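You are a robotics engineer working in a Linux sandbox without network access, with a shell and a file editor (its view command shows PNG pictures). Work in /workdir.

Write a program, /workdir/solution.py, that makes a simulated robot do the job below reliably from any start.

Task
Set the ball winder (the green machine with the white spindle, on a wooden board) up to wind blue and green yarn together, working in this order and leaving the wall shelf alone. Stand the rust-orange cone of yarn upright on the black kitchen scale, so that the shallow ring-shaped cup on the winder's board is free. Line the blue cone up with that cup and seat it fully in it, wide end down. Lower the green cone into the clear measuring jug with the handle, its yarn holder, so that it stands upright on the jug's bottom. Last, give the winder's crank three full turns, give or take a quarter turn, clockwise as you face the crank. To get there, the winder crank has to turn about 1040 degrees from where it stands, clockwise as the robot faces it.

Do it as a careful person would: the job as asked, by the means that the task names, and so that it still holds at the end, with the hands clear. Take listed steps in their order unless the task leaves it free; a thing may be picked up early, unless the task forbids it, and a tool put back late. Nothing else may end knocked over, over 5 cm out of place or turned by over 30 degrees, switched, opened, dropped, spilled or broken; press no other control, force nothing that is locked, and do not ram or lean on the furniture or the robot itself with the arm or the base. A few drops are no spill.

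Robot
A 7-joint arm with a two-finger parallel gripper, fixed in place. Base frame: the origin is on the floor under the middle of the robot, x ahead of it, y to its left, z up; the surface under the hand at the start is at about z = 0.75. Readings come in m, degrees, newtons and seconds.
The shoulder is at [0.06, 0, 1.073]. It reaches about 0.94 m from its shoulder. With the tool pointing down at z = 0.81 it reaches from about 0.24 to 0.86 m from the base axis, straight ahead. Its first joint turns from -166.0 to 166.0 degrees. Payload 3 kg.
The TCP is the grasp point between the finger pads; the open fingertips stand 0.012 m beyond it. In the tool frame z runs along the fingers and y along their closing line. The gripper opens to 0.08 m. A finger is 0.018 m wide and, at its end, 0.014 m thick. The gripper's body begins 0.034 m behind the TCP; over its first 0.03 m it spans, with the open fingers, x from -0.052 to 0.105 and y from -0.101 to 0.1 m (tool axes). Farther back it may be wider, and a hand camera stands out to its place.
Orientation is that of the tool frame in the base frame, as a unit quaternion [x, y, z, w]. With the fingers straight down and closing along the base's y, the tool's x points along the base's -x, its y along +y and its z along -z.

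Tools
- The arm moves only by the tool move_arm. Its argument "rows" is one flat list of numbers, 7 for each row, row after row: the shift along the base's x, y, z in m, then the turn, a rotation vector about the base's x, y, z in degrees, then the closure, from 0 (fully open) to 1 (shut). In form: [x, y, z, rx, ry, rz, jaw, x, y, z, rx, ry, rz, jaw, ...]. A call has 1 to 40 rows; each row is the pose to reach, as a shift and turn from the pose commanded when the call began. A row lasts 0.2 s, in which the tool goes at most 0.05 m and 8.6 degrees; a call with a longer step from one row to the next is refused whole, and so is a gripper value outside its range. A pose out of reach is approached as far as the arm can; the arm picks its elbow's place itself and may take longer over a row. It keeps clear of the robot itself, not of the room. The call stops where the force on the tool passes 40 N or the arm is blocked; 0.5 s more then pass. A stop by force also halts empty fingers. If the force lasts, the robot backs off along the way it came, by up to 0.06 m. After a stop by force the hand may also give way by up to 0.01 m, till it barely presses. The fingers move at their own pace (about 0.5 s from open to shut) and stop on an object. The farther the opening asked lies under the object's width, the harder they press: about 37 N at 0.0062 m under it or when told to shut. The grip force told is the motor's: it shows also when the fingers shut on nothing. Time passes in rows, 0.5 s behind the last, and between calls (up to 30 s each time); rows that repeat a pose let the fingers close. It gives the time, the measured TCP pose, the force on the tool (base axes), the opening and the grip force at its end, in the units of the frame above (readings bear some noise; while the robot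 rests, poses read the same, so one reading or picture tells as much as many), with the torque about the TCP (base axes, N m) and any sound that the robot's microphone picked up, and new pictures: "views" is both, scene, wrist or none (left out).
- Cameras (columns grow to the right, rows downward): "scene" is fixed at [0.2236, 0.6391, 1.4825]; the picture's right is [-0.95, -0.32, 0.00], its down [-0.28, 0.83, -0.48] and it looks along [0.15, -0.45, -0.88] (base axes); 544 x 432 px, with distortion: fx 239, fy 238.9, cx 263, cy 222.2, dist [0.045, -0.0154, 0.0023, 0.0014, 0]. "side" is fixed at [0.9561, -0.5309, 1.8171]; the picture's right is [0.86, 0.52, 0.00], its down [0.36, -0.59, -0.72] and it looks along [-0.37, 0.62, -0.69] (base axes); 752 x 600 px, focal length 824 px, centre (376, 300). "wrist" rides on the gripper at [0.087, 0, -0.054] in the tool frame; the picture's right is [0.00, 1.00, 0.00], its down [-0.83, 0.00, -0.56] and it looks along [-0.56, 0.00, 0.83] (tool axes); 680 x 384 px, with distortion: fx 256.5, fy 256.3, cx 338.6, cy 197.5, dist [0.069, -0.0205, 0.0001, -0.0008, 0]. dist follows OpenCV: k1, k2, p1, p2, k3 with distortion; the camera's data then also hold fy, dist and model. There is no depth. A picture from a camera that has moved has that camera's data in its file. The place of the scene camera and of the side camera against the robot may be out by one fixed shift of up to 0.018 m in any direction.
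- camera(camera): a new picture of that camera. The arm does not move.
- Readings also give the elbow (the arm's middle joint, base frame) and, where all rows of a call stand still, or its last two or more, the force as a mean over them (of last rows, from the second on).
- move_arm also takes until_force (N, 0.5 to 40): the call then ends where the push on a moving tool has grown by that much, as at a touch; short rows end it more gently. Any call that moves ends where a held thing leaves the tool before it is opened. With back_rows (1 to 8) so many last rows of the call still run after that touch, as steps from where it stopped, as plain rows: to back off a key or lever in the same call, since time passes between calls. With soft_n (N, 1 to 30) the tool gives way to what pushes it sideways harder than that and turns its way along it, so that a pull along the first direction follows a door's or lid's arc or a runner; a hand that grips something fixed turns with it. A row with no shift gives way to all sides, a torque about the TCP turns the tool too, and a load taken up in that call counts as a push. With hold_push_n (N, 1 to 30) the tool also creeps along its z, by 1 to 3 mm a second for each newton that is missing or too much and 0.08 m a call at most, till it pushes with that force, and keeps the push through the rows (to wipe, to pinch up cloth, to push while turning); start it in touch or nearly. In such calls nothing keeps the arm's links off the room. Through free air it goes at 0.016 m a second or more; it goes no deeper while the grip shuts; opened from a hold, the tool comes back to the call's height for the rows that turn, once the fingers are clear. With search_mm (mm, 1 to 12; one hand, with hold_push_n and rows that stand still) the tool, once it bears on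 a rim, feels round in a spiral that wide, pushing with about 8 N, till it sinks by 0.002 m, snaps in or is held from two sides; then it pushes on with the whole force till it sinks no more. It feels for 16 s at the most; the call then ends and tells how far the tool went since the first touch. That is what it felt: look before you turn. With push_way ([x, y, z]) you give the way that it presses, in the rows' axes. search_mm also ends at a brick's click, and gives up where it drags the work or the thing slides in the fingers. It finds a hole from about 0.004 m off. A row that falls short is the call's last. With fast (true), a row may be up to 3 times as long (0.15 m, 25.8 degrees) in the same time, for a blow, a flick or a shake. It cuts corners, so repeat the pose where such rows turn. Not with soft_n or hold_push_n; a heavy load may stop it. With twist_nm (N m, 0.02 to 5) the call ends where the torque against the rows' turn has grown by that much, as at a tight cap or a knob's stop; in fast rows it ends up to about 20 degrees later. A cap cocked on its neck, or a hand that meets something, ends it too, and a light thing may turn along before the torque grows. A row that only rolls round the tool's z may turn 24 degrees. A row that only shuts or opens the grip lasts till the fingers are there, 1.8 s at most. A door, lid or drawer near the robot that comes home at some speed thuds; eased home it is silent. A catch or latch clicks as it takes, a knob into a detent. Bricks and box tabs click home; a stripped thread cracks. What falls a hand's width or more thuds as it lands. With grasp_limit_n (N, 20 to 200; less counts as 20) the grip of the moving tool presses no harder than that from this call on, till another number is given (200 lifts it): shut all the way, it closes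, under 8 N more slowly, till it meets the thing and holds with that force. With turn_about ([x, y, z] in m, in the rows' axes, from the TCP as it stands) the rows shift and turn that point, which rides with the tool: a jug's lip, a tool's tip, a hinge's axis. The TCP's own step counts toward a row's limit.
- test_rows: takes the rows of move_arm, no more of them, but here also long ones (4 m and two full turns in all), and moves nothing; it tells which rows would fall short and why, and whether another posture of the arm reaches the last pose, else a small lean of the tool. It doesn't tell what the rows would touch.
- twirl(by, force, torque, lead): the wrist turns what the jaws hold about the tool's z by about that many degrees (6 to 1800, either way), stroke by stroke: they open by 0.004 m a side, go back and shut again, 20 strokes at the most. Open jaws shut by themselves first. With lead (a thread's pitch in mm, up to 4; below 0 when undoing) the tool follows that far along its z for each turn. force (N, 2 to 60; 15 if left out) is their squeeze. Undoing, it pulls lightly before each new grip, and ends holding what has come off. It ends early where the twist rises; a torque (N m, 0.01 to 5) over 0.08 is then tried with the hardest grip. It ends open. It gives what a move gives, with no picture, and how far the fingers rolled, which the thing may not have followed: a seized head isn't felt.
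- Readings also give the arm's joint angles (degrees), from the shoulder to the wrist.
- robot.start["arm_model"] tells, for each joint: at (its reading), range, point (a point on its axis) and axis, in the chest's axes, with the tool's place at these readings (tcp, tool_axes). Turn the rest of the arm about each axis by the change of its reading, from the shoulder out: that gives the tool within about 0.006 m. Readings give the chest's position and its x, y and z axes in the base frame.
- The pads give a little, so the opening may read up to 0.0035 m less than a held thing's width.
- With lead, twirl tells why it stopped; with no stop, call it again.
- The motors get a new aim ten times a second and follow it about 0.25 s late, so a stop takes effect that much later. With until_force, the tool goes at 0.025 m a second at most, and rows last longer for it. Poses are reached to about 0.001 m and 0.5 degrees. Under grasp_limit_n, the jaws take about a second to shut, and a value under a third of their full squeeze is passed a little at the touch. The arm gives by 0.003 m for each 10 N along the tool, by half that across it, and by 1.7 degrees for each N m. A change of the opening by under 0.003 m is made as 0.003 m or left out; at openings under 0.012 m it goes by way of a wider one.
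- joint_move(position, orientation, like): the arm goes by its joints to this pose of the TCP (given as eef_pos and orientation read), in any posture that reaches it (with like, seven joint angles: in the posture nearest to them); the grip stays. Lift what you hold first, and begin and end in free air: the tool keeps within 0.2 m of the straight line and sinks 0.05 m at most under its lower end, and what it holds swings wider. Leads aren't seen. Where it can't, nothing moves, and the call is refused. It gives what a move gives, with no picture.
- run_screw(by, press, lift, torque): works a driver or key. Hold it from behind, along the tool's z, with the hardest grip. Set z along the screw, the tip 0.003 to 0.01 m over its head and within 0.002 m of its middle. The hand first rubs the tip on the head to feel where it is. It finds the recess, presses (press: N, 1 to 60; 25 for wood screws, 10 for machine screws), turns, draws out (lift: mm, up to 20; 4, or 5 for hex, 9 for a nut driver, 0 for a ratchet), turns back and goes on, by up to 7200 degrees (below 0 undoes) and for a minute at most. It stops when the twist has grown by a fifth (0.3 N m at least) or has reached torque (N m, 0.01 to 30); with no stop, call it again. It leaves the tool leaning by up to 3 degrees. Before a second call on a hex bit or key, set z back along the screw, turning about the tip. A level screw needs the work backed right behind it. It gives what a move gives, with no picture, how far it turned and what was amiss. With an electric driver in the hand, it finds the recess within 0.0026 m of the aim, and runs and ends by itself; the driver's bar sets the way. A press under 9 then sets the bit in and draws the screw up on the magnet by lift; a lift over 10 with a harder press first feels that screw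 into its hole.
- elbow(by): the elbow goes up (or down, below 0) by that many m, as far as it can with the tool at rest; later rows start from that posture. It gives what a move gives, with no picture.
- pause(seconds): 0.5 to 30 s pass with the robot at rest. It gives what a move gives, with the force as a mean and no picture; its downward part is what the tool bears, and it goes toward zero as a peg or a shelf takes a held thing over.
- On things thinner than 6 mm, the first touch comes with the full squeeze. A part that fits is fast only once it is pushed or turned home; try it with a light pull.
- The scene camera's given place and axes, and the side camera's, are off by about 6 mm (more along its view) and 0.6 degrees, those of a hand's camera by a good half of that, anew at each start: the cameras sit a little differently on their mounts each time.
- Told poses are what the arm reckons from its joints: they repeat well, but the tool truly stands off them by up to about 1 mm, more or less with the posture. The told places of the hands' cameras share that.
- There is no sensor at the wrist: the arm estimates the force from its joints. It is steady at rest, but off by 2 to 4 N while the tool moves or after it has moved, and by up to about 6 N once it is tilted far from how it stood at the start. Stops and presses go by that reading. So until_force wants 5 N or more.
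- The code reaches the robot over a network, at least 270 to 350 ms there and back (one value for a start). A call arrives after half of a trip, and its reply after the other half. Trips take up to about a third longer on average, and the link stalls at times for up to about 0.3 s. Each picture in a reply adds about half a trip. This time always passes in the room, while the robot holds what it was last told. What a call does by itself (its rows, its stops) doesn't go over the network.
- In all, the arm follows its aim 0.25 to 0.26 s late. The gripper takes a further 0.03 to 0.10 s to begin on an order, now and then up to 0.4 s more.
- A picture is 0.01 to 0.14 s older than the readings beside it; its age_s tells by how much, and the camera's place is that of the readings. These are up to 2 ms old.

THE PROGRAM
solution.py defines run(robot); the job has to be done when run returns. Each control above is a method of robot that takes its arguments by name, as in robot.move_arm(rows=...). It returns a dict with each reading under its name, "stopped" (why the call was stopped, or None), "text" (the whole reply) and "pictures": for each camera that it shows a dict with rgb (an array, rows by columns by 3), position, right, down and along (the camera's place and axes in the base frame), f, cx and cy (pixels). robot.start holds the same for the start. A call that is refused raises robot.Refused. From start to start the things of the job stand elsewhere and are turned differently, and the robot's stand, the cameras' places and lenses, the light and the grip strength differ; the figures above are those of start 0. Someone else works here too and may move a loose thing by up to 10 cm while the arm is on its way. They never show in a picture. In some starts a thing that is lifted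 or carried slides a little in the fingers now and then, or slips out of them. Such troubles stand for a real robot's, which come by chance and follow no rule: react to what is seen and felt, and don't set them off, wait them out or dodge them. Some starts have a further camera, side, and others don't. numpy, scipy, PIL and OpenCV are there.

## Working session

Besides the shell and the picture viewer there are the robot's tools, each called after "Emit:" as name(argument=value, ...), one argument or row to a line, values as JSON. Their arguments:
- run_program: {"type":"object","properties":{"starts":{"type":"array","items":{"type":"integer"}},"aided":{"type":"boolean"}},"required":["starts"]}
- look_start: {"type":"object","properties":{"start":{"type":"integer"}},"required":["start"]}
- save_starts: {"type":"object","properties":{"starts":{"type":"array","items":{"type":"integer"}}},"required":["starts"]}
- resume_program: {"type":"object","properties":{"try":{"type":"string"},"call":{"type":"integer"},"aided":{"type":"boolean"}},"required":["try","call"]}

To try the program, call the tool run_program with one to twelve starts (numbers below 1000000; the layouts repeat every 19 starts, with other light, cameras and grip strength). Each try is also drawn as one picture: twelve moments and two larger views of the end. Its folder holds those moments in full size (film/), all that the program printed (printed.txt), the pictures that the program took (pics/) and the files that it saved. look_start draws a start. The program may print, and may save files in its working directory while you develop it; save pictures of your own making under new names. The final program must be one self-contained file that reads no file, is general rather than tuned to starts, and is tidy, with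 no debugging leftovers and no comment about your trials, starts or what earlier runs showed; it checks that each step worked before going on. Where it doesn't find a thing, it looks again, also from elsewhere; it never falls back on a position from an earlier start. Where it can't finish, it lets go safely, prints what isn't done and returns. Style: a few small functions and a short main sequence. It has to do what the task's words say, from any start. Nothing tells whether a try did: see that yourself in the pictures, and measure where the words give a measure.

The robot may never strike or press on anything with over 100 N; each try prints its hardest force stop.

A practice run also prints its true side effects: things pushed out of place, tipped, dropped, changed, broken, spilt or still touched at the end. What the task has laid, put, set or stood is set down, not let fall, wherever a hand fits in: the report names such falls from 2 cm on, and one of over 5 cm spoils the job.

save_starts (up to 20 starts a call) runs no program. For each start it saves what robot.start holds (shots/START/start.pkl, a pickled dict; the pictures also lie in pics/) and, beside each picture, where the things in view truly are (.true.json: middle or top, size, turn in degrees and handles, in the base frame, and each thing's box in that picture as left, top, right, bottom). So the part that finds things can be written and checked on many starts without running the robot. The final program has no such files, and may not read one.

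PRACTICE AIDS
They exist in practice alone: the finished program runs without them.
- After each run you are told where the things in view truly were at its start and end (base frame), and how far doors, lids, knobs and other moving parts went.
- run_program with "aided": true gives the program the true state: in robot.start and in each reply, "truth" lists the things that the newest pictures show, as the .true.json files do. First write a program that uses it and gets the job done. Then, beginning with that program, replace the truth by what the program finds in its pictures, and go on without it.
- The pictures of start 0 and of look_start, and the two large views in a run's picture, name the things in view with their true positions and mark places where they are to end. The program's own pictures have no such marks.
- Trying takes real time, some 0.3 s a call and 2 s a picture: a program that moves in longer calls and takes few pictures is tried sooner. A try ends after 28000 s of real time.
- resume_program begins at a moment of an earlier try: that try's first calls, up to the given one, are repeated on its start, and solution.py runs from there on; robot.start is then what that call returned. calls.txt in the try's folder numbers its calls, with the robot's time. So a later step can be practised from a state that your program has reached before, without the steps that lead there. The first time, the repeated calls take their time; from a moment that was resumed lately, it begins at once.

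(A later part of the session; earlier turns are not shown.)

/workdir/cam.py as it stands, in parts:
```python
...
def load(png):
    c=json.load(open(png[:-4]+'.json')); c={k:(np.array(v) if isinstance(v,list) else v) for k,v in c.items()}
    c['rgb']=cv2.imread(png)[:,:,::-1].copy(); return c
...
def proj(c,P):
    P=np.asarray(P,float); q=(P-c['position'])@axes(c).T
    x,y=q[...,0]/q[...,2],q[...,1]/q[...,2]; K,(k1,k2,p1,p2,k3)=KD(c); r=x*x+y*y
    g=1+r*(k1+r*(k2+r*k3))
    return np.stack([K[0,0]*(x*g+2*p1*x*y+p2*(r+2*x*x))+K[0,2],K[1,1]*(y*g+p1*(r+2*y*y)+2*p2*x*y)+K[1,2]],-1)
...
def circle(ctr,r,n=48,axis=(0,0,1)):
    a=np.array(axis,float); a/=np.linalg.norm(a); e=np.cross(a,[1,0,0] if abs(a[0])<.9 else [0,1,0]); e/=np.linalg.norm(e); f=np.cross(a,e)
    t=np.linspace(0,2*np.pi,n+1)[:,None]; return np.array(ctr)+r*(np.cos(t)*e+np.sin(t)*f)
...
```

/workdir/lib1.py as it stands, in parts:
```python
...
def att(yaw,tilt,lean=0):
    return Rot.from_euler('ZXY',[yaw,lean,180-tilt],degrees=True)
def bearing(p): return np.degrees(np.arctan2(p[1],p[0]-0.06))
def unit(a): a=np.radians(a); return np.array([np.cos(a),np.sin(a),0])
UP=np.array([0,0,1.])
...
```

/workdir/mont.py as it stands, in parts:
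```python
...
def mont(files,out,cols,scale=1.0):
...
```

```bash
cd /workdir; f(){ grep -v "lock of wool" runs/007_start$1/printed.txt | sed -E 's/; the commanded pose.*(F \[)/ \1/; s/ +/ /g; s/None //; s/stopped in row/STOP/; s/the force on the tool//' | cut -c1-165; }; f 1 | sed -n 5,24p; echo; f 0 | sed -n 18,33p; echo; f 3 | sed -n 22,30p; for i in 0 2 4 5; do f $i | grep -E "HELD rust|CHANGE (kitchen|dye|rust)" | head -5; done
```

```text
t17.0 [0.384 0.157 1.15 ] [ 26. -12. 0.] err [-0.5 0.3 0.1] 0.2 F [3.7, 0.3, 0.9] w 0.0801 0.1 q [1, -30, 20, 133, 8, 88, -9]
t20.6 [ 0.417 -0.141 1.044] [-21. -25. 0.] err [-0.2 -0.3 -0.6] 0.2 F [1.3, -1.0, 0.6] w 0.0801 0.0 q [-21, -11, 0, 132, 0, 83, 0]
t26.4 [ 0.177 -0.644 0.982] [-45. -10. 0.] err [0.9 0.2 0.1] 0.1 F [1.1, -0.4, 0.5] w 0.0801 0.0 q [-60, 30, -23, 91, 6, 70, -38]
t31.8 [ 0.145 -0.612 1.043] [ 79. -29. 0.] err [-0.1 0.1 0.7] 0.3 F [0.9, 0.5, 1.9] w 0.0801 0.0 q [-65, 4, -17, 127, -21, 22, -143]
t36.1 [ 0.137 -0.604 1.058] [110. -34. 0.] err [0. 0.1 0.3] 0.3 F [2.8, 0.8, 0.0] w 0.0801 0.1 q [-153, 2, 71, 132, 17, 15, -208]
t39.7 [ 0.357 -0.824 0.966] [110. -45. 0.] err [ 0.2 0.8 -0.4] 0.3 F [1.9, 0.2, 2.0] w 0.0801 0.0 q [-83, 55, 17, 69, -32, 14, -160]
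t41.6 [ 0.343 -0.786 0.898] [110. -45. 0.] err [-0.3 0.4 0.7] 0.3 F [2.7, -0.4, 1.5] w 0.0801 0.0 q [-80, 53, 8, 81, -37, 2, -151]
t44.3 [ 0.357 -0.824 0.858] [110. -45. 0.] err [-6.4 15.1 18.6] 0.7 STOP 2:  changed by as much as was asked F [1.5, 1.1, 3.4] w 0.0801 0.2 q [-79, 60, 9, 71, -36, 5
t46.7 [ 0.351 -0.809 0.877] [109. -45. 1.] err [-0.2 0.9 0.8] 0.6 F [1.4, 1.7, 4.3] w 0.0468 41.8 q [-80, 60, 10, 71, -36, 4, -153]
t49.1 [ 0.351 -0.809 0.927] [109. -45. 1.] err [ 0.6 1.5 -1.4] 0.8 F [3.8, 0.3, -0.2] w 0.0468 42.0 q [-82, 55, 13, 74, -35, 8, -155]
t51.1 [ 0.333 -0.758 1.006] [109. -45. 1.] err [ 1.9 -3.2 -8. ] 0.7 STOP 5: the held thing left the tool F [-0.1, 0.2, 2.1] w 0.0134 0.0 q [-85, 39, 15, 91, -36, 7, 
 CHANGE rust [ 0.356 -0.824 0.766] -> [ 0.352 -0.807 0.772] 11 tcp [ 0.335 -0.761 0.998]
 HELD rust [ 17. -46. -134.] 0.0134
t56.5 [ 0.59 -0.363 0.904] [110. -45. -0.] err [0.3 0.1 0. ] 0.2 F [0.9, 0.7, 0.3] w 0.0 32.4 q [20, 39, -58, 124, -45, -1, -86]
t58.2 [ 0.628 -0.303 0.89 ] [110. -45. -0.] err [ 0.2 0.2 -0.5] 0.2 F [0.8, 0.8, 0.6] w 0.0 32.6 q [25, 40, -56, 122, -43, 5, -82]
t61.4 [ 0.628 -0.303 0.85 ] [110. -45. -0.] err [-0.2 -0.4 0.2] 0.2 F [0.8, 1.8, 2.0] w 0.0 31.9 q [24, 47, -55, 121, -42, 1, -78]
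t63.5 [ 0.628 -0.303 0.85 ] [110. -45. -0.] err [-0.2 -0.3 0.2] 0.2 F [0.7, 1.8, 2.0] w 0.0801 0.1 q [24, 47, -55, 121, -42, 1, -78]
t65.3 [ 0.605 -0.237 0.95 ] [110. -45. -0.] err [-0.3 -0. -0.5] 0.1 F [2.5, 0.0, 1.4] w 0.0801 0.1 q [45, 28, -68, 132, -47, 14, -80]
t67.5 [ 0.605 -0.237 1.03 ] [110. -45. -0.] err [-0.5 -0. -0.3] 0.1 F [2.5, -0.8, 0.5] w 0.0801 0.1 q [57, 13, -78, 130, -52, 27, -85]
t72.4 [ 0.322 -0.789 0.966] [110. -45. 0.] err [-0.2 -0.6 -0.3] 0.3 F [2.7, 1.6, 2.9] w 0.0801 0.2 q [-81, 45, 10, 86, -20, 5, -167]

 CHANGE rust [0.859 0.393 0.766] -> [0.319 0.617 0.915] 0 tcp [0.319 0.617 1.008]
 HELD rust [ 0. 0. -1.] 0.0535
t57.7 [0.338 0.663 0.89 ] [247. -45. 0.] err [ 0.1 -0.2 -0.5] 0.1 F [-1.8, -2.2, -1.7] w 0.0535 36.9 q [69, 37, -3, 115, -8, -17, -172]
 CHANGE rust [0.319 0.617 0.915] -> [0.338 0.663 0.797] 0 tcp [0.338 0.663 0.89 ]
t60.4 [0.338 0.663 0.85 ] [247. -45. 0.] err [-0.2 4.7 25.5] 1.3 STOP 2: the arm was blocked (forearm on something outside) F [-2.8, -2.2, -2.8] w 0.0535 36.6 q [70,
t62.2 [0.338 0.668 0.876] [247. -46. -0.] err [0.1 0.1 0.7] 0.3 F [-2.5, -2.6, -0.4] w 0.08 0.1 q [69, 40, -4, 113, -8, -20, -171]
t64.0 [0.31 0.6 0.975] [247. -46. -0.] err [ 0.3 -0.2 -2.2] 0.0 F [-3.8, -0.6, -0.9] w 0.08 0.0 q [71, 19, -6, 132, -10, -17, -170]
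 CHANGE rust [0.338 0.663 0.797] -> [0.337 0.672 0.768] 0 tcp [0.31 0.6 0.975]
t66.0 [0.31 0.6 1.03] [247. -46. -0.] err [ 0.6 -1. -1.5] 0.0 F [-0.4, -3.1, -0.7] w 0.08 0.0 q [66, 12, -2, 131, -14, -9, -167]
t70.8 [0.824 0.357 0.966] [206. -45. 0.] err [ 0.1 -0.6 -1.9] 0.2 F [-4.0, -3.3, -0.6] w 0.08 0.0 q [21, 47, 4, 83, -7, 5, -177]
t73.7 [0.635 0.282 1.036] [206. -45. 0.] err [-0.2 -0.3 -1.9] 0.2 F [-3.5, -1.1, 1.3] w 0.08 0.0 q [23, 9, 1, 133, -13, -7, -169]
yaw 15 0.39103068933269164 0.05159134978243945
t78.8 [0.503 0.133 0.975] [ 79. -45. 0.] err [ 0.4 -0.4 -1.9] 0.4 F [0.6, -2.7, 0.6] w 0.08 0.1 q [107, 66, -88, 124, 24, 77, -82]
t81.4 [0.441 0.088 0.95 ] [ 28. -45. 0.] err [ 0.6 0. -1.1] 0.2 F [1.0, -0.9, 4.3] w 0.08 0.1 q [93, 66, -88, 121, 34, 103, -53]
t83.3 [0.476 0.107 0.882] [ 28. -45. 0.] err [ 0.4 -0.3 -2.4] 0.3 F [0.5, -0.8, 3.7] w 0.08 0.0 q [85, 70, -78, 114, 41, 101, -50]
t86.4 [0.441 0.088 0.842] [ 28. -45. 0.] err [7.9 3.8 7.4] 0.4 STOP 2:  changed by as much as was asked F [0.1, 0.3, 2.5] w 0.08 0.1 q [88, 71, -76, 120, 43, 96, -51

t60.2 [0.338 0.663 0.85 ] [247. -45. 0.] err [-0.4 0.4 23.2] 0.4 STOP 2: the arm was blocked F [-1.8, 1.5, -0.9] w 0.053 34.9 q [70, 40, -6, 114, -11, -19, -168]
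t62.0 [0.338 0.663 0.873] [247. -45. -0.] err [0.2 0.1 0.3] 0.2 F [-1.9, 1.4, 0.4] w 0.08 0.1 q [70, 40, -6, 114, -11, -19, -168]
t63.9 [0.31 0.599 0.973] [247. -45. -0.] err [0.2 0.1 0. ] 0.2 F [-1.2, 1.1, -1.1] w 0.08 0.1 q [72, 18, -8, 131, -13, -15, -167]
 CHANGE rust [0.337 0.662 0.795] -> [0.336 0.665 0.768] 0 tcp [0.31 0.599 0.973]
t65.8 [0.31 0.599 1.03 ] [247. -45. -0.] err [-0. -0.2 0.6] 0.2 F [-2.0, 1.8, -1.9] w 0.08 0.1 q [65, 11, 0, 131, -17, -7, -165]
t70.6 [0.824 0.357 0.966] [206. -45. 0.] err [ 0.7 -0.4 0.8] 0.4 F [-1.2, 1.5, -0.2] w 0.08 0.0 q [20, 47, 6, 83, -10, 6, -174]
t73.4 [0.635 0.282 1.036] [206. -45. 0.] err [-0.3 -0.4 0.2] 0.3 F [-1.4, 1.5, 0.6] w 0.08 0.1 q [25, 9, 0, 133, -11, -7, -170]
yaw 105 0.5015436172457985 0.03371930009000634
t77.3 [0.535 0.161 0.95 ] [124. -45. 0.] err [-0.3 -0.6 1.1] 0.3 F [0.2, -1.7, 0.5] w 0.08 0.1 q [117, 62, -84, 139, 28, 37, -110]
 CHANGE rust [0.859 0.393 0.766] -> [0.319 0.617 0.915] 0 tcp [0.319 0.617 1.008]
 HELD rust [ 0. 0. -1.] 0.0535
 CHANGE rust [0.319 0.617 0.915] -> [0.338 0.663 0.797] 0 tcp [0.338 0.663 0.89 ]
 CHANGE rust [0.338 0.663 0.797] -> [0.337 0.672 0.768] 0 tcp [0.31 0.6 0.975]
 CHANGE rust [ 0.935 -0.079 0.766] -> [0.717 0.453 0.917] 0 tcp [0.717 0.452 1.008]
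 HELD rust [0. 1. 1.] 0.0538
 CHANGE rust [0.717 0.453 0.917] -> [0.757 0.481 0.798] 0 tcp [0.758 0.48 0.89 ]
 CHANGE rust [0.757 0.481 0.798] -> [0.765 0.484 0.768] 0 tcp [0.703 0.439 0.968]
 CHANGE dye jug [0.484 0.454 0.754] -> [0.483 0.453 0.853] tcp [0.484 0.453 0.964]
 CHANGE rust [0.788 0.463 0.766] -> [0.254 0.686 0.916] 0 tcp [0.253 0.686 1.008]
 HELD rust [1. 0. 0.] 0.0537
 CHANGE rust [0.254 0.686 0.916] -> [0.267 0.735 0.797] 0 tcp [0.267 0.734 0.89 ]
 CHANGE rust [0.267 0.735 0.797] -> [0.267 0.735 0.768] 0 tcp [0.248 0.667 0.96 ]
 CHANGE rust [0.859 0.392 0.766] -> [0.319 0.616 0.916] 0 tcp [0.319 0.617 1.008]
 HELD rust [ 0. -1. 0.] 0.0536
 CHANGE rust [0.319 0.616 0.916] -> [0.338 0.662 0.797] 0 tcp [0.338 0.663 0.89 ]
 CHANGE rust [0.338 0.662 0.797] -> [0.338 0.663 0.768] 0 tcp [0.311 0.598 0.96 ]
 CHANGE dye jug [0.233 0.316 0.754] -> [0.233 0.316 0.853] tcp [0.232 0.316 0.964]
```

```bash
cd /workdir; cat > kin.py <<'E'
import numpy as np
from scipy.spatial.transform import Rotation as Rot
class Model:
    def __init__(s,start):
        m=start['arm_model']; chest=np.array(start['chest position'])
        s.zero=np.radians(m['at']); s.lim=np.radians(m['range']); s.pt=np.array(m['point'])+chest; s.ax=np.array(m['axis'])
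        s.tcp=np.array(m['tcp'])+chest; s.T=np.array(m['tool_axes']).T
        W,a5,a6=s.pt[5],s.ax[4],s.ax[5]
        B=[(4,W-a5*d,0.06) for d in(0.22,0.3,0.38)]+[(4,W+a6*0.08-a5*d,0.04) for d in(0.06,0.12,0.17)]+[(4,W+a6*d,0.057) for d in(0,0.04,0.075)]
        tool=[(0,0,z,0.05) for z in(-0.25,-0.2,-0.15,-0.12)]+[(0,-0.062,-0.125,0.028)]
        tool+=[(0,y,z,r) for y in np.linspace(-.08,.08,7) for z,r in((-0.056,0.023),(-0.085,0.03))]
        tool+=[(x,0,z,r) for x,z,r in((-0.033,-0.07,0.022),(0.05,-0.07,0.018),(0.088,-0.058,0.024))]
        tool+=[(0,y*k,z,r) for k in(-1,1) for y,z,r in((0.047,0.003,0.01),(0.054,-0.02,0.014))]
        B+=[(6,s.tcp+s.T@b[:3],b[3]) for b in tool]
        s.link=np.array([b[0] for b in B]); s.c=np.array([b[1] for b in B]); s.r=np.array([b[2] for b in B])
    def frames(s,q):
        Rs=Rot.from_rotvec(s.ax*(q-s.zero)[:,None]).as_matrix(); R=np.eye(3); t=np.zeros(3); out=[]
        for Ri,p in zip(Rs,s.pt):
            t=t+R@(p-Ri@p); R=R@Ri; out.append((R,t))
        return np.array([o[0] for o in out]),np.array([o[1] for o in out])
    def balls(s,q):
        R,t=s.frames(q); return np.einsum('nij,nj->ni',R[s.link],s.c)+t[s.link]
    def ik(s,p,Rt,q):
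        q=np.array(q,float); free=[0,1,3,4,5,6]
        for _ in range(60):
            R,t=s.frames(q); tcp=R[6]@s.tcp+t[6]
            e=np.r_[p-tcp,0.2*Rot.from_matrix(Rt.as_matrix()@(R[6]@s.T).T).as_rotvec()]
            if np.linalg.norm(e)<3e-4: return q
            ax=np.einsum('nij,nj->ni',R,s.ax); pt=np.einsum('nij,nj->ni',R,s.pt)+t
            J=np.c_[np.cross(ax,tcp-pt),0.2*ax].T[:,free]
            d=np.linalg.solve(J.T@J+1e-5*np.eye(6),J.T@e); q[free]+=d*min(1,0.3/np.abs(d).max())
            q=np.clip(q,s.lim[:,0],s.lim[:,1])
        return None
E
cat > t5.py <<'E'
from cam import *; from kin import *; from mont import mont
ims=[]
for i in (0,1,2,6,7,17):
    s=pickle.load(open(f'shots/{i}/start.pkl','rb')); c=s['pictures']['side']; M=Model(s)
    im=c['rgb'][:,:,::-1].copy(); B=M.balls(np.radians(s['joint angles']))
    for b,r in zip(B,M.r):
        u=proj(c,b); d=(b-c['position'])@c['along']; cv2.circle(im,(int(u[0]),int(u[1])),int(r*c['f']/d),(0,0,255),1)
    u=proj(c,M.tcp+[0,0,.13]).astype(int); im=cv2.warpAffine(im,np.float32([[1,0,200-u[0]],[0,1,200-u[1]]]),(400,400)); ims.append(im)
mont(ims,'v/a.png',3,1.1)
E
python3 t5.py
```

```text
(no output)
```

View /workdir/v/a.png

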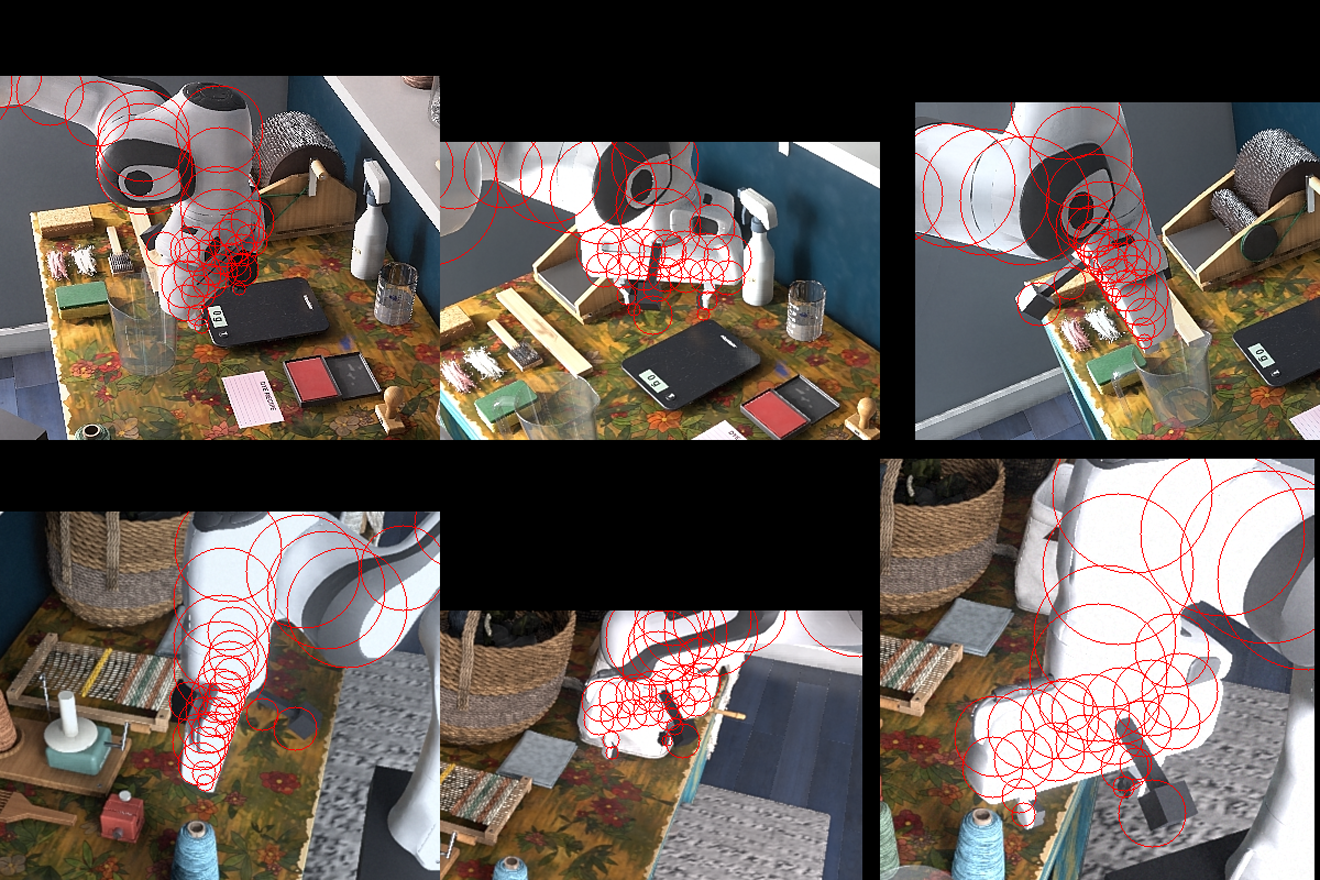

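```bash
cd /workdir; sed -i 's/(0,-0.062,-0.125,0.028)/(0,-0.068,-0.127,0.03)/' kin.py; cat > t6.py <<'E'
from cam import *; from kin import *; from lib1 import att,bearing,unit,UP
def truth(i):
    t=json.load(open(f'shots/{i}/pics/000_scene.true.json'))['things']; S={}
    cones=[np.array(o['centre'])-0.059*UP for o in t if o['name']=='cone of yarn']
    g=lambda n,k:np.array([o[k] for o in t if o['name']==n][0])
    cup=g('cone cup of the ball winder','top'); piv=g('winder crank','pivot'); U=(cup-piv)*[1,1,0]; U/=np.linalg.norm(U)
    return dict(rust=cones[0],blue=cones[1],green=cones[2],cup=cup,piv=piv,U=U,V=np.cross(UP,U),jug=g('dye jug','top'),pan=g('kitchen scale pan','top'),jugyaw=g('dye jug','yaw'))
def obst(S,skip=''):
    o=dict(spindle=(S['piv']+.061*S['U'],.012,.9),disc=(S['piv']+.061*S['U'],.045,.845),guide=(S['piv']+.128*S['U']-.055*S['V'],.012,.89),crank=(S['piv']-.055*S['U'],.04,.853),
      jug=(S['jug'],.07,.895),handle=(S['jug']+.08*unit(S['jugyaw']),.025,.885),green=(S['green'],.028,.868),blue=(S['blue'],.028,.868),pot=(S['piv']+.276*S['U']+.13*S['V'],.04,.85),beaker=(S['piv']+.236*S['U']+.22*S['V'],.04,.85))
    return {k:v for k,v in o.items() if k not in skip}
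def clear(M,q,S,skip=''):
    B=M.balls(q); best=(9,)
    for k,(o,r,top) in obst(S,skip).items():
        d=np.hypot(np.maximum(np.hypot(*(B[:,:2]-o[:2]).T)-r,0),np.maximum(B[:,2]-top,0))-M.r
        best=min(best,(round(d.min()*1000),k,int(d.argmin())),key=lambda x:x[0]) if len(best)>1 else (round(d.min()*1000),k,int(d.argmin()))
    u=(B-S['piv'])@S['U']; d=np.hypot(np.maximum(0.095-u,0),np.maximum(1.2-B[:,2],0))-M.r
    return min(best,(round(d.min()*1000),'shelf',int(d.argmin())))
def solve(M,p,yaw,tilt,lean=0):
    b=bearing(p); return M.ik(p,att(yaw,tilt,lean),np.radians([b,30,0,110,0,40,b-yaw]))
if __name__=='__main__':
  M=Model(pickle.load(open('shots/0/start.pkl','rb')))
  for i,q in [(1,[-79,60,9,71,-36,5,-153]),(0,[69,40,-4,113,-8,-20,-171]),(3,[70,40,-6,114,-11,-19,-168]),(17,[40,71,4,55,-11,9,-173]),(0,[30,70,-5,57,11,8,-187])]:
    print(i,clear(M,np.radians(q),truth(i)))
  print(0,clear(M,np.radians([88,71,-76,120,43,96,-51]),truth(0),'blue'))
  for i in range(19):
    S=truth(i); out=[]
    for th in (25,30,35,40):
        row=[]
        for tgt in('cup','pan'):
            p=S[tgt]+.092*UP; res=[]
            for dy in range(150,211,10) if tgt=='cup' else range(90,211,15):
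                q=solve(M,p,bearing(p)+dy,-th)
                if q is not None and q[3]>np.radians(42): res.append((clear(M,q,S),dy,int(np.degrees(q[3]))))
            row.append(max(res,key=lambda x:min(x[0][0],40)-abs(x[1]-180)*.01) if res else None)
        if all(row): out.append(f"{th}: "+' '.join(f"{r[0][0]}{r[0][1][:3]}@{r[1]}/j{r[2]}" for r in row))
    print(i,' | '.join(out))
E
python3 t6.py
```

```text
1 (11, 'guide', 26)
0 (-2, 'jug', 8)
3 (-7, 'jug', 8)
17 (-2, 'guide', 25)
0 (-11, 'guide', 26)
0 (77, 'green', 33)
0 35: 11gui@190/j47 40jug@135/j99 | 40: 5gui@190/j52 45jug@120/j95
1 25: 12gui@190/j42 84jug@180/j123 | 30: 8gui@190/j51 64jug@180/j125 | 35: 4gui@150/j49 45jug@180/j127 | 40: 6gui@150/j53 98jug@165/j112
2 30: 21gui@190/j49 44jug@180/j68 | 35: 16gui@190/j55 30jug@120/j42 | 40: 9gui@190/j59 18jug@120/j45
3 35: 11gui@190/j47 40jug@150/j102 | 40: 5gui@190/j52 54jug@165/j100
4 25: 26gui@190/j53 88jug@180/j94 | 30: 19gui@190/j60 69jug@180/j97 | 35: 13gui@190/j64 51jug@180/j99 | 40: 1gui@180/j68 45jug@150/j92
5 35: 11gui@190/j47 77jug@180/j110 | 40: 5gui@190/j52 59jug@180/j112
6 25: 28gui@180/j90 61jug@180/j70 | 30: 21gui@180/j93 45jug@180/j74 | 35: 14gui@180/j96 32jug@120/j53 | 40: 8gui@180/j98 21jug@120/j55
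7 35: 11gui@190/j47 42jug@150/j102 | 40: 5gui@190/j52 51han@165/j100
8 25: 25gui@190/j62 73han@180/j76 | 30: 22gui@190/j67 56han@180/j80 | 35: 16gui@190/j71 47han@120/j62 | 40: 5gui@180/j75 52han@105/j45
9 35: 11gui@190/j47 109jug@180/j110 | 40: 5gui@190/j52 94jug@180/j112
10 25: 28gui@200/j43 94jug@180/j109 | 30: 16gui@190/j55 75jug@180/j111 | 35: 11gui@190/j60 56jug@180/j113 | 40: -3gui@150/j56 110jug@165/j102
11 40: 4gui@190/j42 50jug@120/j97
12 25: 19gui@190/j73 87jug@180/j119 | 30: 14gui@190/j77 68jug@180/j122 | 35: -2gui@180/j81 48jug@180/j123 | 40: -1gui@150/j75 111jug@165/j109
13 35: 7gui@190/j48 44jug@150/j108 | 40: 3gui@190/j53 52jug@165/j105
14 25: 12gui@190/j42 96jug@180/j123 | 30: 8gui@190/j51 77jug@180/j125 | 35: 4gui@150/j49 57jug@180/j127 | 40: 6gui@150/j53 125jug@165/j112
15 35: 11gui@190/j47 41jug@180/j110 | 40: 5gui@190/j52 43jug@165/j100
16 25: 12gui@190/j53 83han@180/j127 | 30: 7gui@190/j59 64han@180/j129 | 35: 6gui@150/j57 45han@180/j131 | 40: 7gui@150/j60 114han@165/j115
17 35: 15gui@190/j45 65jug@180/j52 | 40: 11gui@190/j50 46jug@180/j57
18 25: 26gui@190/j53 130jug@180/j94 | 30: 19gui@190/j60 111jug@180/j97 | 35: 13gui@190/j64 93jug@180/j99 | 40: 1gui@180/j68 76jug@180/j101
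```

```bash
cd /workdir; cat > t7.py <<'E'
from cam import *; from mont import mont
ims=[]
for i,tags in((1,['hover rust','at rust']),(0,['at blue','at rust']),(2,['above rust','cup']),(2,['low blue','above green'])):
    L=pickle.load(open(f'runs/007_start{i}/log.pkl','rb'))
    for t in tags: ims+=[l[1]['rgb'][:,:,::-1] for l in L if l[0]==t][:1]
mont(ims,'v/a.png',2,1)
E
python3 t7.py; grep -n "" runs/007_start1/calls.txt | sed -n 15,26p | cut -c1-60
```

```text
15:15 31.8 s move_arm
16:16 36.1 s move_arm
17:17 36.4 s camera
18:18 39.7 s move_arm
19:19 40.1 s camera
20:20 41.6 s move_arm
21:21 44.3 s move_arm
22:22 44.6 s camera
23:23 46.7 s move_arm
24:24 47.0 s camera
25:25 49.1 s move_arm
26:26 51.1 s move_arm
```

View /workdir/v/a.png

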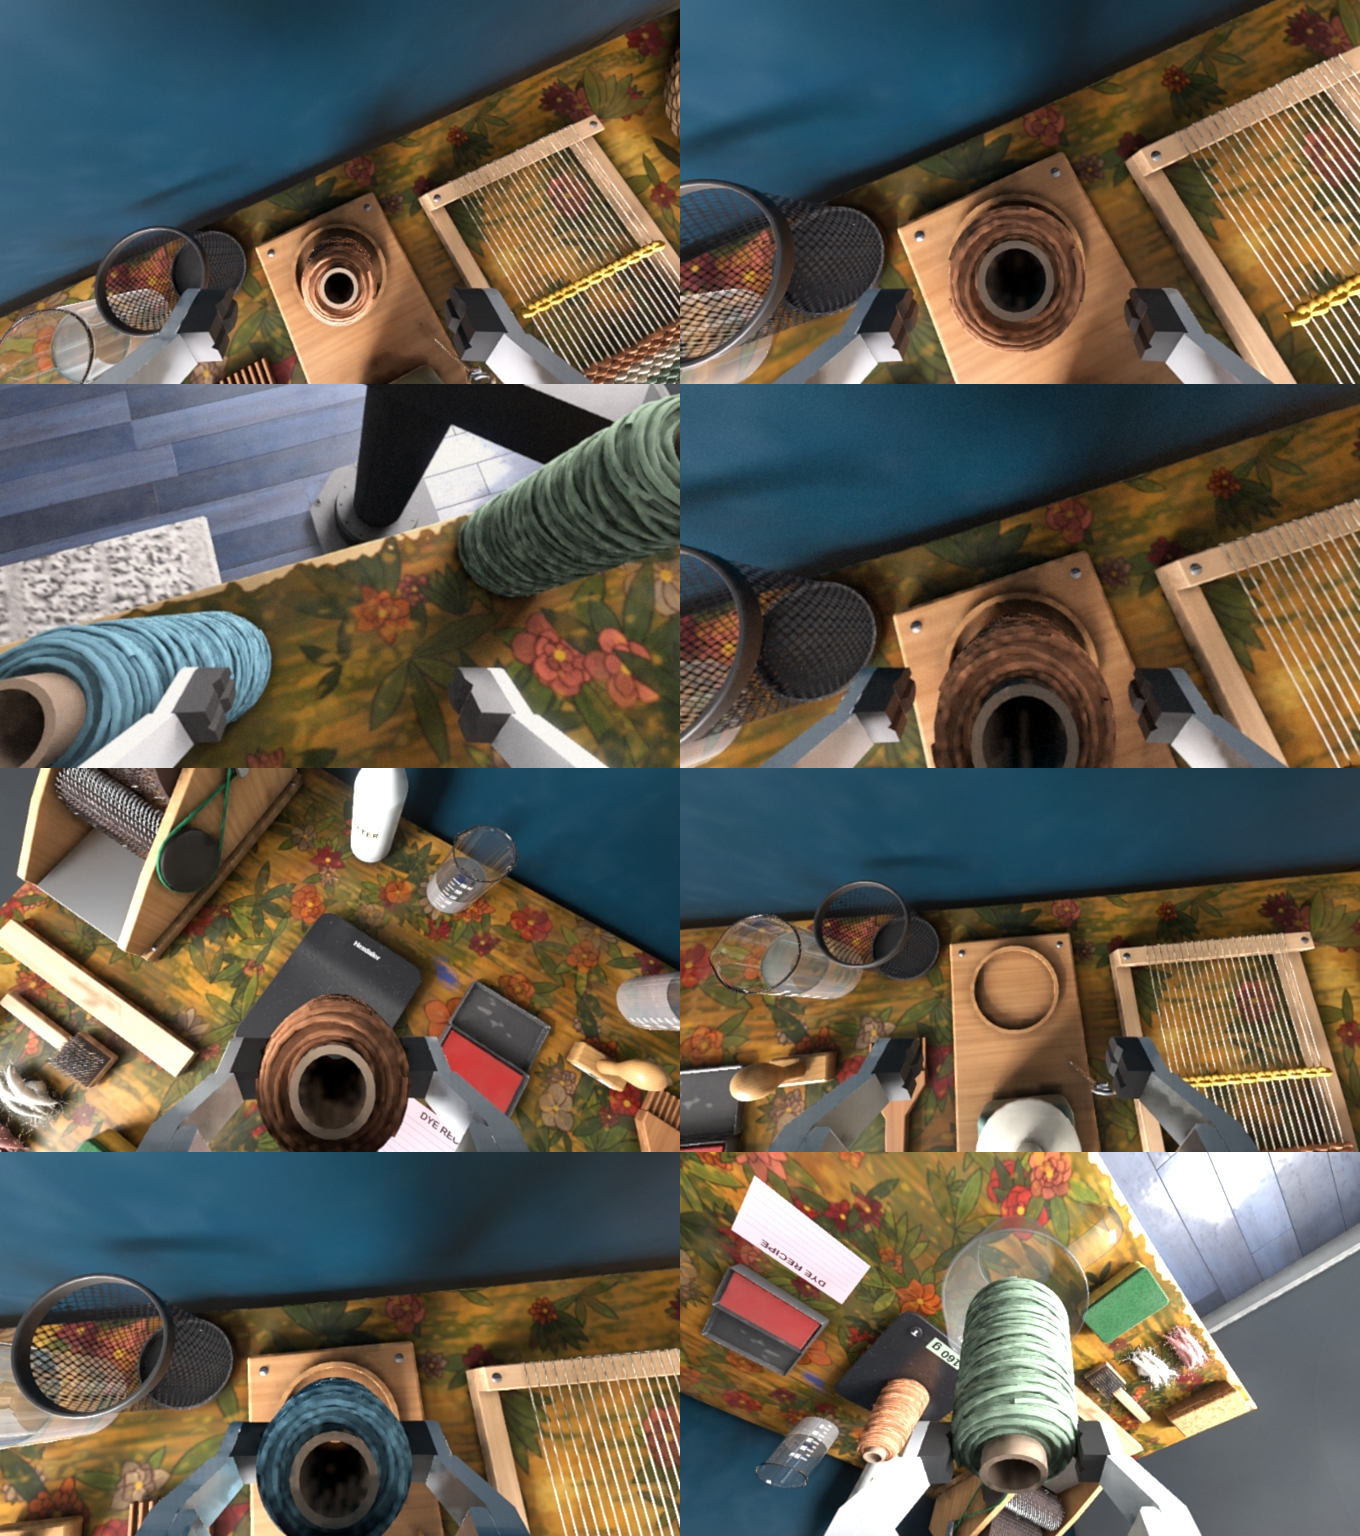

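```bash
cd /workdir; ls; cat lib1.py; cat kin.py; cat cam.py; cat mont.py; cat show.sh
```

```text
cam.py
kin.py
lib0.py
lib1.py
mont.py
pics
runs
shots
show.sh
solution.py
start0
t1.py
t2.py
t3.py
t4.py
t5.py
t6.py
t7.py
tab.py
v
import numpy as np, cv2, pickle
from scipy.spatial.transform import Rotation as Rot
SH=np.array([0.06,0.])
def att(yaw,tilt,lean=0):
    return Rot.from_euler('ZXY',[yaw,lean,180-tilt],degrees=True)
def bearing(p): return np.degrees(np.arctan2(p[1],p[0]-0.06))
def unit(a): a=np.radians(a); return np.array([np.cos(a),np.sin(a),0])
UP=np.array([0,0,1.])
class Arm:
    def __init__(s,robot,ang=(0,0,0)):
        s.r=robot; s.last=robot.start; s.jaw=0.; s.log=[]
        s.p=np.array(s.last['eef_pos']); s.R=Rot.from_quat(s.last['orientation']); s.a=np.array(ang,float)
    def send(s,poses,**kw):
        for k in range(0,len(poses),20):
            part=poses[k:k+20]; rows=[]
            for p,a in part: rows+=[*(p-s.p),*(att(*a)*s.R.inv()).as_rotvec(degrees=True),s.jaw]
            L=s.last=s.r.move_arm(rows=[float(x) for x in rows],**kw)
            s.p,s.a=part[-1]; s.R=att(*s.a)
            m=np.array(L['eef_pos']); Rm=Rot.from_quat(L['orientation'])
            print(f"t{L['clock']:.1f}",s.p.round(3),s.a.round(),'err',((m-s.p)*1000).round(1),round(np.degrees((Rm*s.R.inv()).magnitude()),1),L['stopped'],'F',L['wrist_force'],'w',L['gripper_width'],L['grip_force'],'q',np.round(L['joint angles']).astype(int).tolist())
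            if L['stopped']:
                s.p,s.R=m,Rm; e=Rm.as_euler("ZXY",degrees=True); s.a=np.array([s.a[0]+(e[0]-s.a[0]+180)%360-180,(180-e[2]+180)%360-180,e[1]]); return False
        return True
    def go(s,p=None,a=None,step=0.04,arc=False,**kw):
        p=s.p if p is None else np.array(p,float); a=s.a if a is None else np.array(a,float)
        n=int(max(1,np.ceil(np.linalg.norm(p-s.p)*(1.2 if arc else 1)/step),np.ceil(np.linalg.norm(a-s.a)/6.5)))
        P=[]
        for t in np.arange(1,n+1)/n:
            q=s.p+(p-s.p)*t
            if arc:
                r=np.hypot(*(s.p[:2]-SH))*(1-t)+np.hypot(*(p[:2]-SH))*t
                q[:2]=SH+r*unit(bearing(s.p)*(1-t)+bearing(p)*t)[:2]
            P.append((q,s.a+(a-s.a)*t))
        return s.send(P+P[-1:],**kw)
    def grip(s,w,**kw):
        s.jaw=1-w/0.08; s.send([(s.p,s.a)]*4,**kw)
    def pic(s,cam='wrist'):
        r=s.r.camera(camera=cam); s.log.append((cam,r['pictures'][cam],s.last['eef_pos'],s.last['orientation'],r.get('truth')))
        for o in r.get('truth',[]):
            if o['name']=='cone of yarn' and o['centre'][2]<1.2: print('      cone',o['centre'],o['tilt'],end='')
            if o['name']=='winder crank': print('      crank',o['now'],o['handles'],end='')
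        print()
        return r['pictures'][cam]
    def save(s): pickle.dump(s.log,open('log.pkl','wb'))
import numpy as np
from scipy.spatial.transform import Rotation as Rot
class Model:
    def __init__(s,start):
        m=start['arm_model']; chest=np.array(start['chest position'])
        s.zero=np.radians(m['at']); s.lim=np.radians(m['range']); s.pt=np.array(m['point'])+chest; s.ax=np.array(m['axis'])
        s.tcp=np.array(m['tcp'])+chest; s.T=np.array(m['tool_axes']).T
        W,a5,a6=s.pt[5],s.ax[4],s.ax[5]
        B=[(4,W-a5*d,0.06) for d in(0.22,0.3,0.38)]+[(4,W+a6*0.08-a5*d,0.04) for d in(0.06,0.12,0.17)]+[(4,W+a6*d,0.057) for d in(0,0.04,0.075)]
        tool=[(0,0,z,0.05) for z in(-0.25,-0.2,-0.15,-0.12)]+[(0,-0.068,-0.127,0.03)]
        tool+=[(0,y,z,r) for y in np.linspace(-.08,.08,7) for z,r in((-0.056,0.023),(-0.085,0.03))]
        tool+=[(x,0,z,r) for x,z,r in((-0.033,-0.07,0.022),(0.05,-0.07,0.018),(0.088,-0.058,0.024))]
        tool+=[(0,y*k,z,r) for k in(-1,1) for y,z,r in((0.047,0.003,0.01),(0.054,-0.02,0.014))]
        B+=[(6,s.tcp+s.T@b[:3],b[3]) for b in tool]
        s.link=np.array([b[0] for b in B]); s.c=np.array([b[1] for b in B]); s.r=np.array([b[2] for b in B])
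    def frames(s,q):
        Rs=Rot.from_rotvec(s.ax*(q-s.zero)[:,None]).as_matrix(); R=np.eye(3); t=np.zeros(3); out=[]
        for Ri,p in zip(Rs,s.pt):
            t=t+R@(p-Ri@p); R=R@Ri; out.append((R,t))
        return np.array([o[0] for o in out]),np.array([o[1] for o in out])
    def balls(s,q):
        R,t=s.frames(q); return np.einsum('nij,nj->ni',R[s.link],s.c)+t[s.link]
    def ik(s,p,Rt,q):
        q=np.array(q,float); free=[0,1,3,4,5,6]
        for _ in range(60):
            R,t=s.frames(q); tcp=R[6]@s.tcp+t[6]
            e=np.r_[p-tcp,0.2*Rot.from_matrix(Rt.as_matrix()@(R[6]@s.T).T).as_rotvec()]
            if np.linalg.norm(e)<3e-4: return q
            ax=np.einsum('nij,nj->ni',R,s.ax); pt=np.einsum('nij,nj->ni',R,s.pt)+t
            J=np.c_[np.cross(ax,tcp-pt),0.2*ax].T[:,free]
            d=np.linalg.solve(J.T@J+1e-5*np.eye(6),J.T@e); q[free]+=d*min(1,0.3/np.abs(d).max())
            q=np.clip(q,s.lim[:,0],s.lim[:,1])
        return None
import numpy as np, cv2, json, pickle, glob
def load(png):
    c=json.load(open(png[:-4]+'.json')); c={k:(np.array(v) if isinstance(v,list) else v) for k,v in c.items()}
    c['rgb']=cv2.imread(png)[:,:,::-1].copy(); return c
def KD(c):
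    return np.array([[c['f'],0,c['cx']],[0,c.get('fy',c['f']),c['cy']],[0,0,1.]]),np.array(c.get('dist',np.zeros(5)),float)
def axes(c): return np.array([c['right'],c['down'],c['along']])
def proj(c,P):
    P=np.asarray(P,float); q=(P-c['position'])@axes(c).T
    x,y=q[...,0]/q[...,2],q[...,1]/q[...,2]; K,(k1,k2,p1,p2,k3)=KD(c); r=x*x+y*y
    g=1+r*(k1+r*(k2+r*k3))
    return np.stack([K[0,0]*(x*g+2*p1*x*y+p2*(r+2*x*x))+K[0,2],K[1,1]*(y*g+p1*(r+2*y*y)+2*p2*x*y)+K[1,2]],-1)
def ray(c,uv):
    K,D=KD(c); n=cv2.undistortPoints(np.array(uv,float).reshape(-1,1,2),K,D).reshape(-1,2)
    d=np.c_[n,np.ones(len(n))]@axes(c); return d/np.linalg.norm(d,axis=1,keepdims=True)
def atz(c,uv,z):
    d=ray(c,uv); return c['position']+d*((z-c['position'][2])/d[:,2])[:,None]
def tri(obs):
    A=np.zeros((3,3)); b=np.zeros(3)
    for c,uv in obs:
        d=ray(c,uv)[0]; M=np.eye(3)-np.outer(d,d); A+=M; b+=M@c['position']
    p=np.linalg.solve(A,b); return p,[np.round(np.linalg.norm(proj(c,p)-uv),1) for c,uv in obs]
def circle(ctr,r,n=48,axis=(0,0,1)):
    a=np.array(axis,float); a/=np.linalg.norm(a); e=np.cross(a,[1,0,0] if abs(a[0])<.9 else [0,1,0]); e/=np.linalg.norm(e); f=np.cross(a,e)
    t=np.linspace(0,2*np.pi,n+1)[:,None]; return np.array(ctr)+r*(np.cos(t)*e+np.sin(t)*f)
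def crop(c,ctr,half=60,s=4,curves=(),grid=False):
    u,v=np.round(proj(c,ctr) if len(ctr)==3 else ctr).astype(int)
    M=np.array([[s,0,-(u-half)*s],[0,s,-(v-half)*s]],float)
    im=cv2.warpAffine(c['rgb'][:,:,::-1],M,(2*half*s,2*half*s),flags=cv2.INTER_CUBIC)
    for P in curves:
        q=proj(c,P)*s+M[:,2]; cv2.polylines(im,[np.round(q*8).astype(np.int32)],False,(0,255,255),1,cv2.LINE_AA,3)
    if grid:
        for x in range((u-half)//20*20+20,u+half,20): cv2.putText(im,str(x),(int(x*s+M[0,2]),12),0,.4,(255,255,0)); cv2.line(im,(int(x*s+M[0,2]),0),(int(x*s+M[0,2]),20),(255,255,0))
        for y in range((v-half)//20*20+20,v+half,20): cv2.putText(im,str(y),(2,int(y*s+M[1,2])),0,.4,(255,255,0)); cv2.line(im,(0,int(y*s+M[1,2])),(20,int(y*s+M[1,2])),(255,255,0))
    return im
import sys,cv2,numpy as np
def mont(files,out,cols,scale=1.0):
    ims=[cv2.imread(f) if isinstance(f,str) else f for f in files]
    h=max(i.shape[0] for i in ims); w=max(i.shape[1] for i in ims)
    rows=(len(ims)+cols-1)//cols
    M=np.zeros((rows*h,cols*w,3),np.uint8)
    for k,i in enumerate(ims):
        M[k//cols*h:k//cols*h+i.shape[0],k%cols*w:k%cols*w+i.shape[1]]=i
    if scale!=1: M=cv2.resize(M,None,fx=scale,fy=scale,interpolation=cv2.INTER_AREA if scale<1 else cv2.INTER_CUBIC)
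    cv2.imwrite(out,M)
if __name__=='__main__':
    mont(sys.argv[4:],sys.argv[1],int(sys.argv[2]),float(sys.argv[3]))
#!/bin/bash
grep -vE "^(clock|eef_pos|orientation|wrist_|gripper_w|grip_f|joint|elbow|chest)" $1/printed.txt | sed -E 's/ +cone \[[^]]*\] [0-9]+//g' | cut -c1-${2:-170}
```

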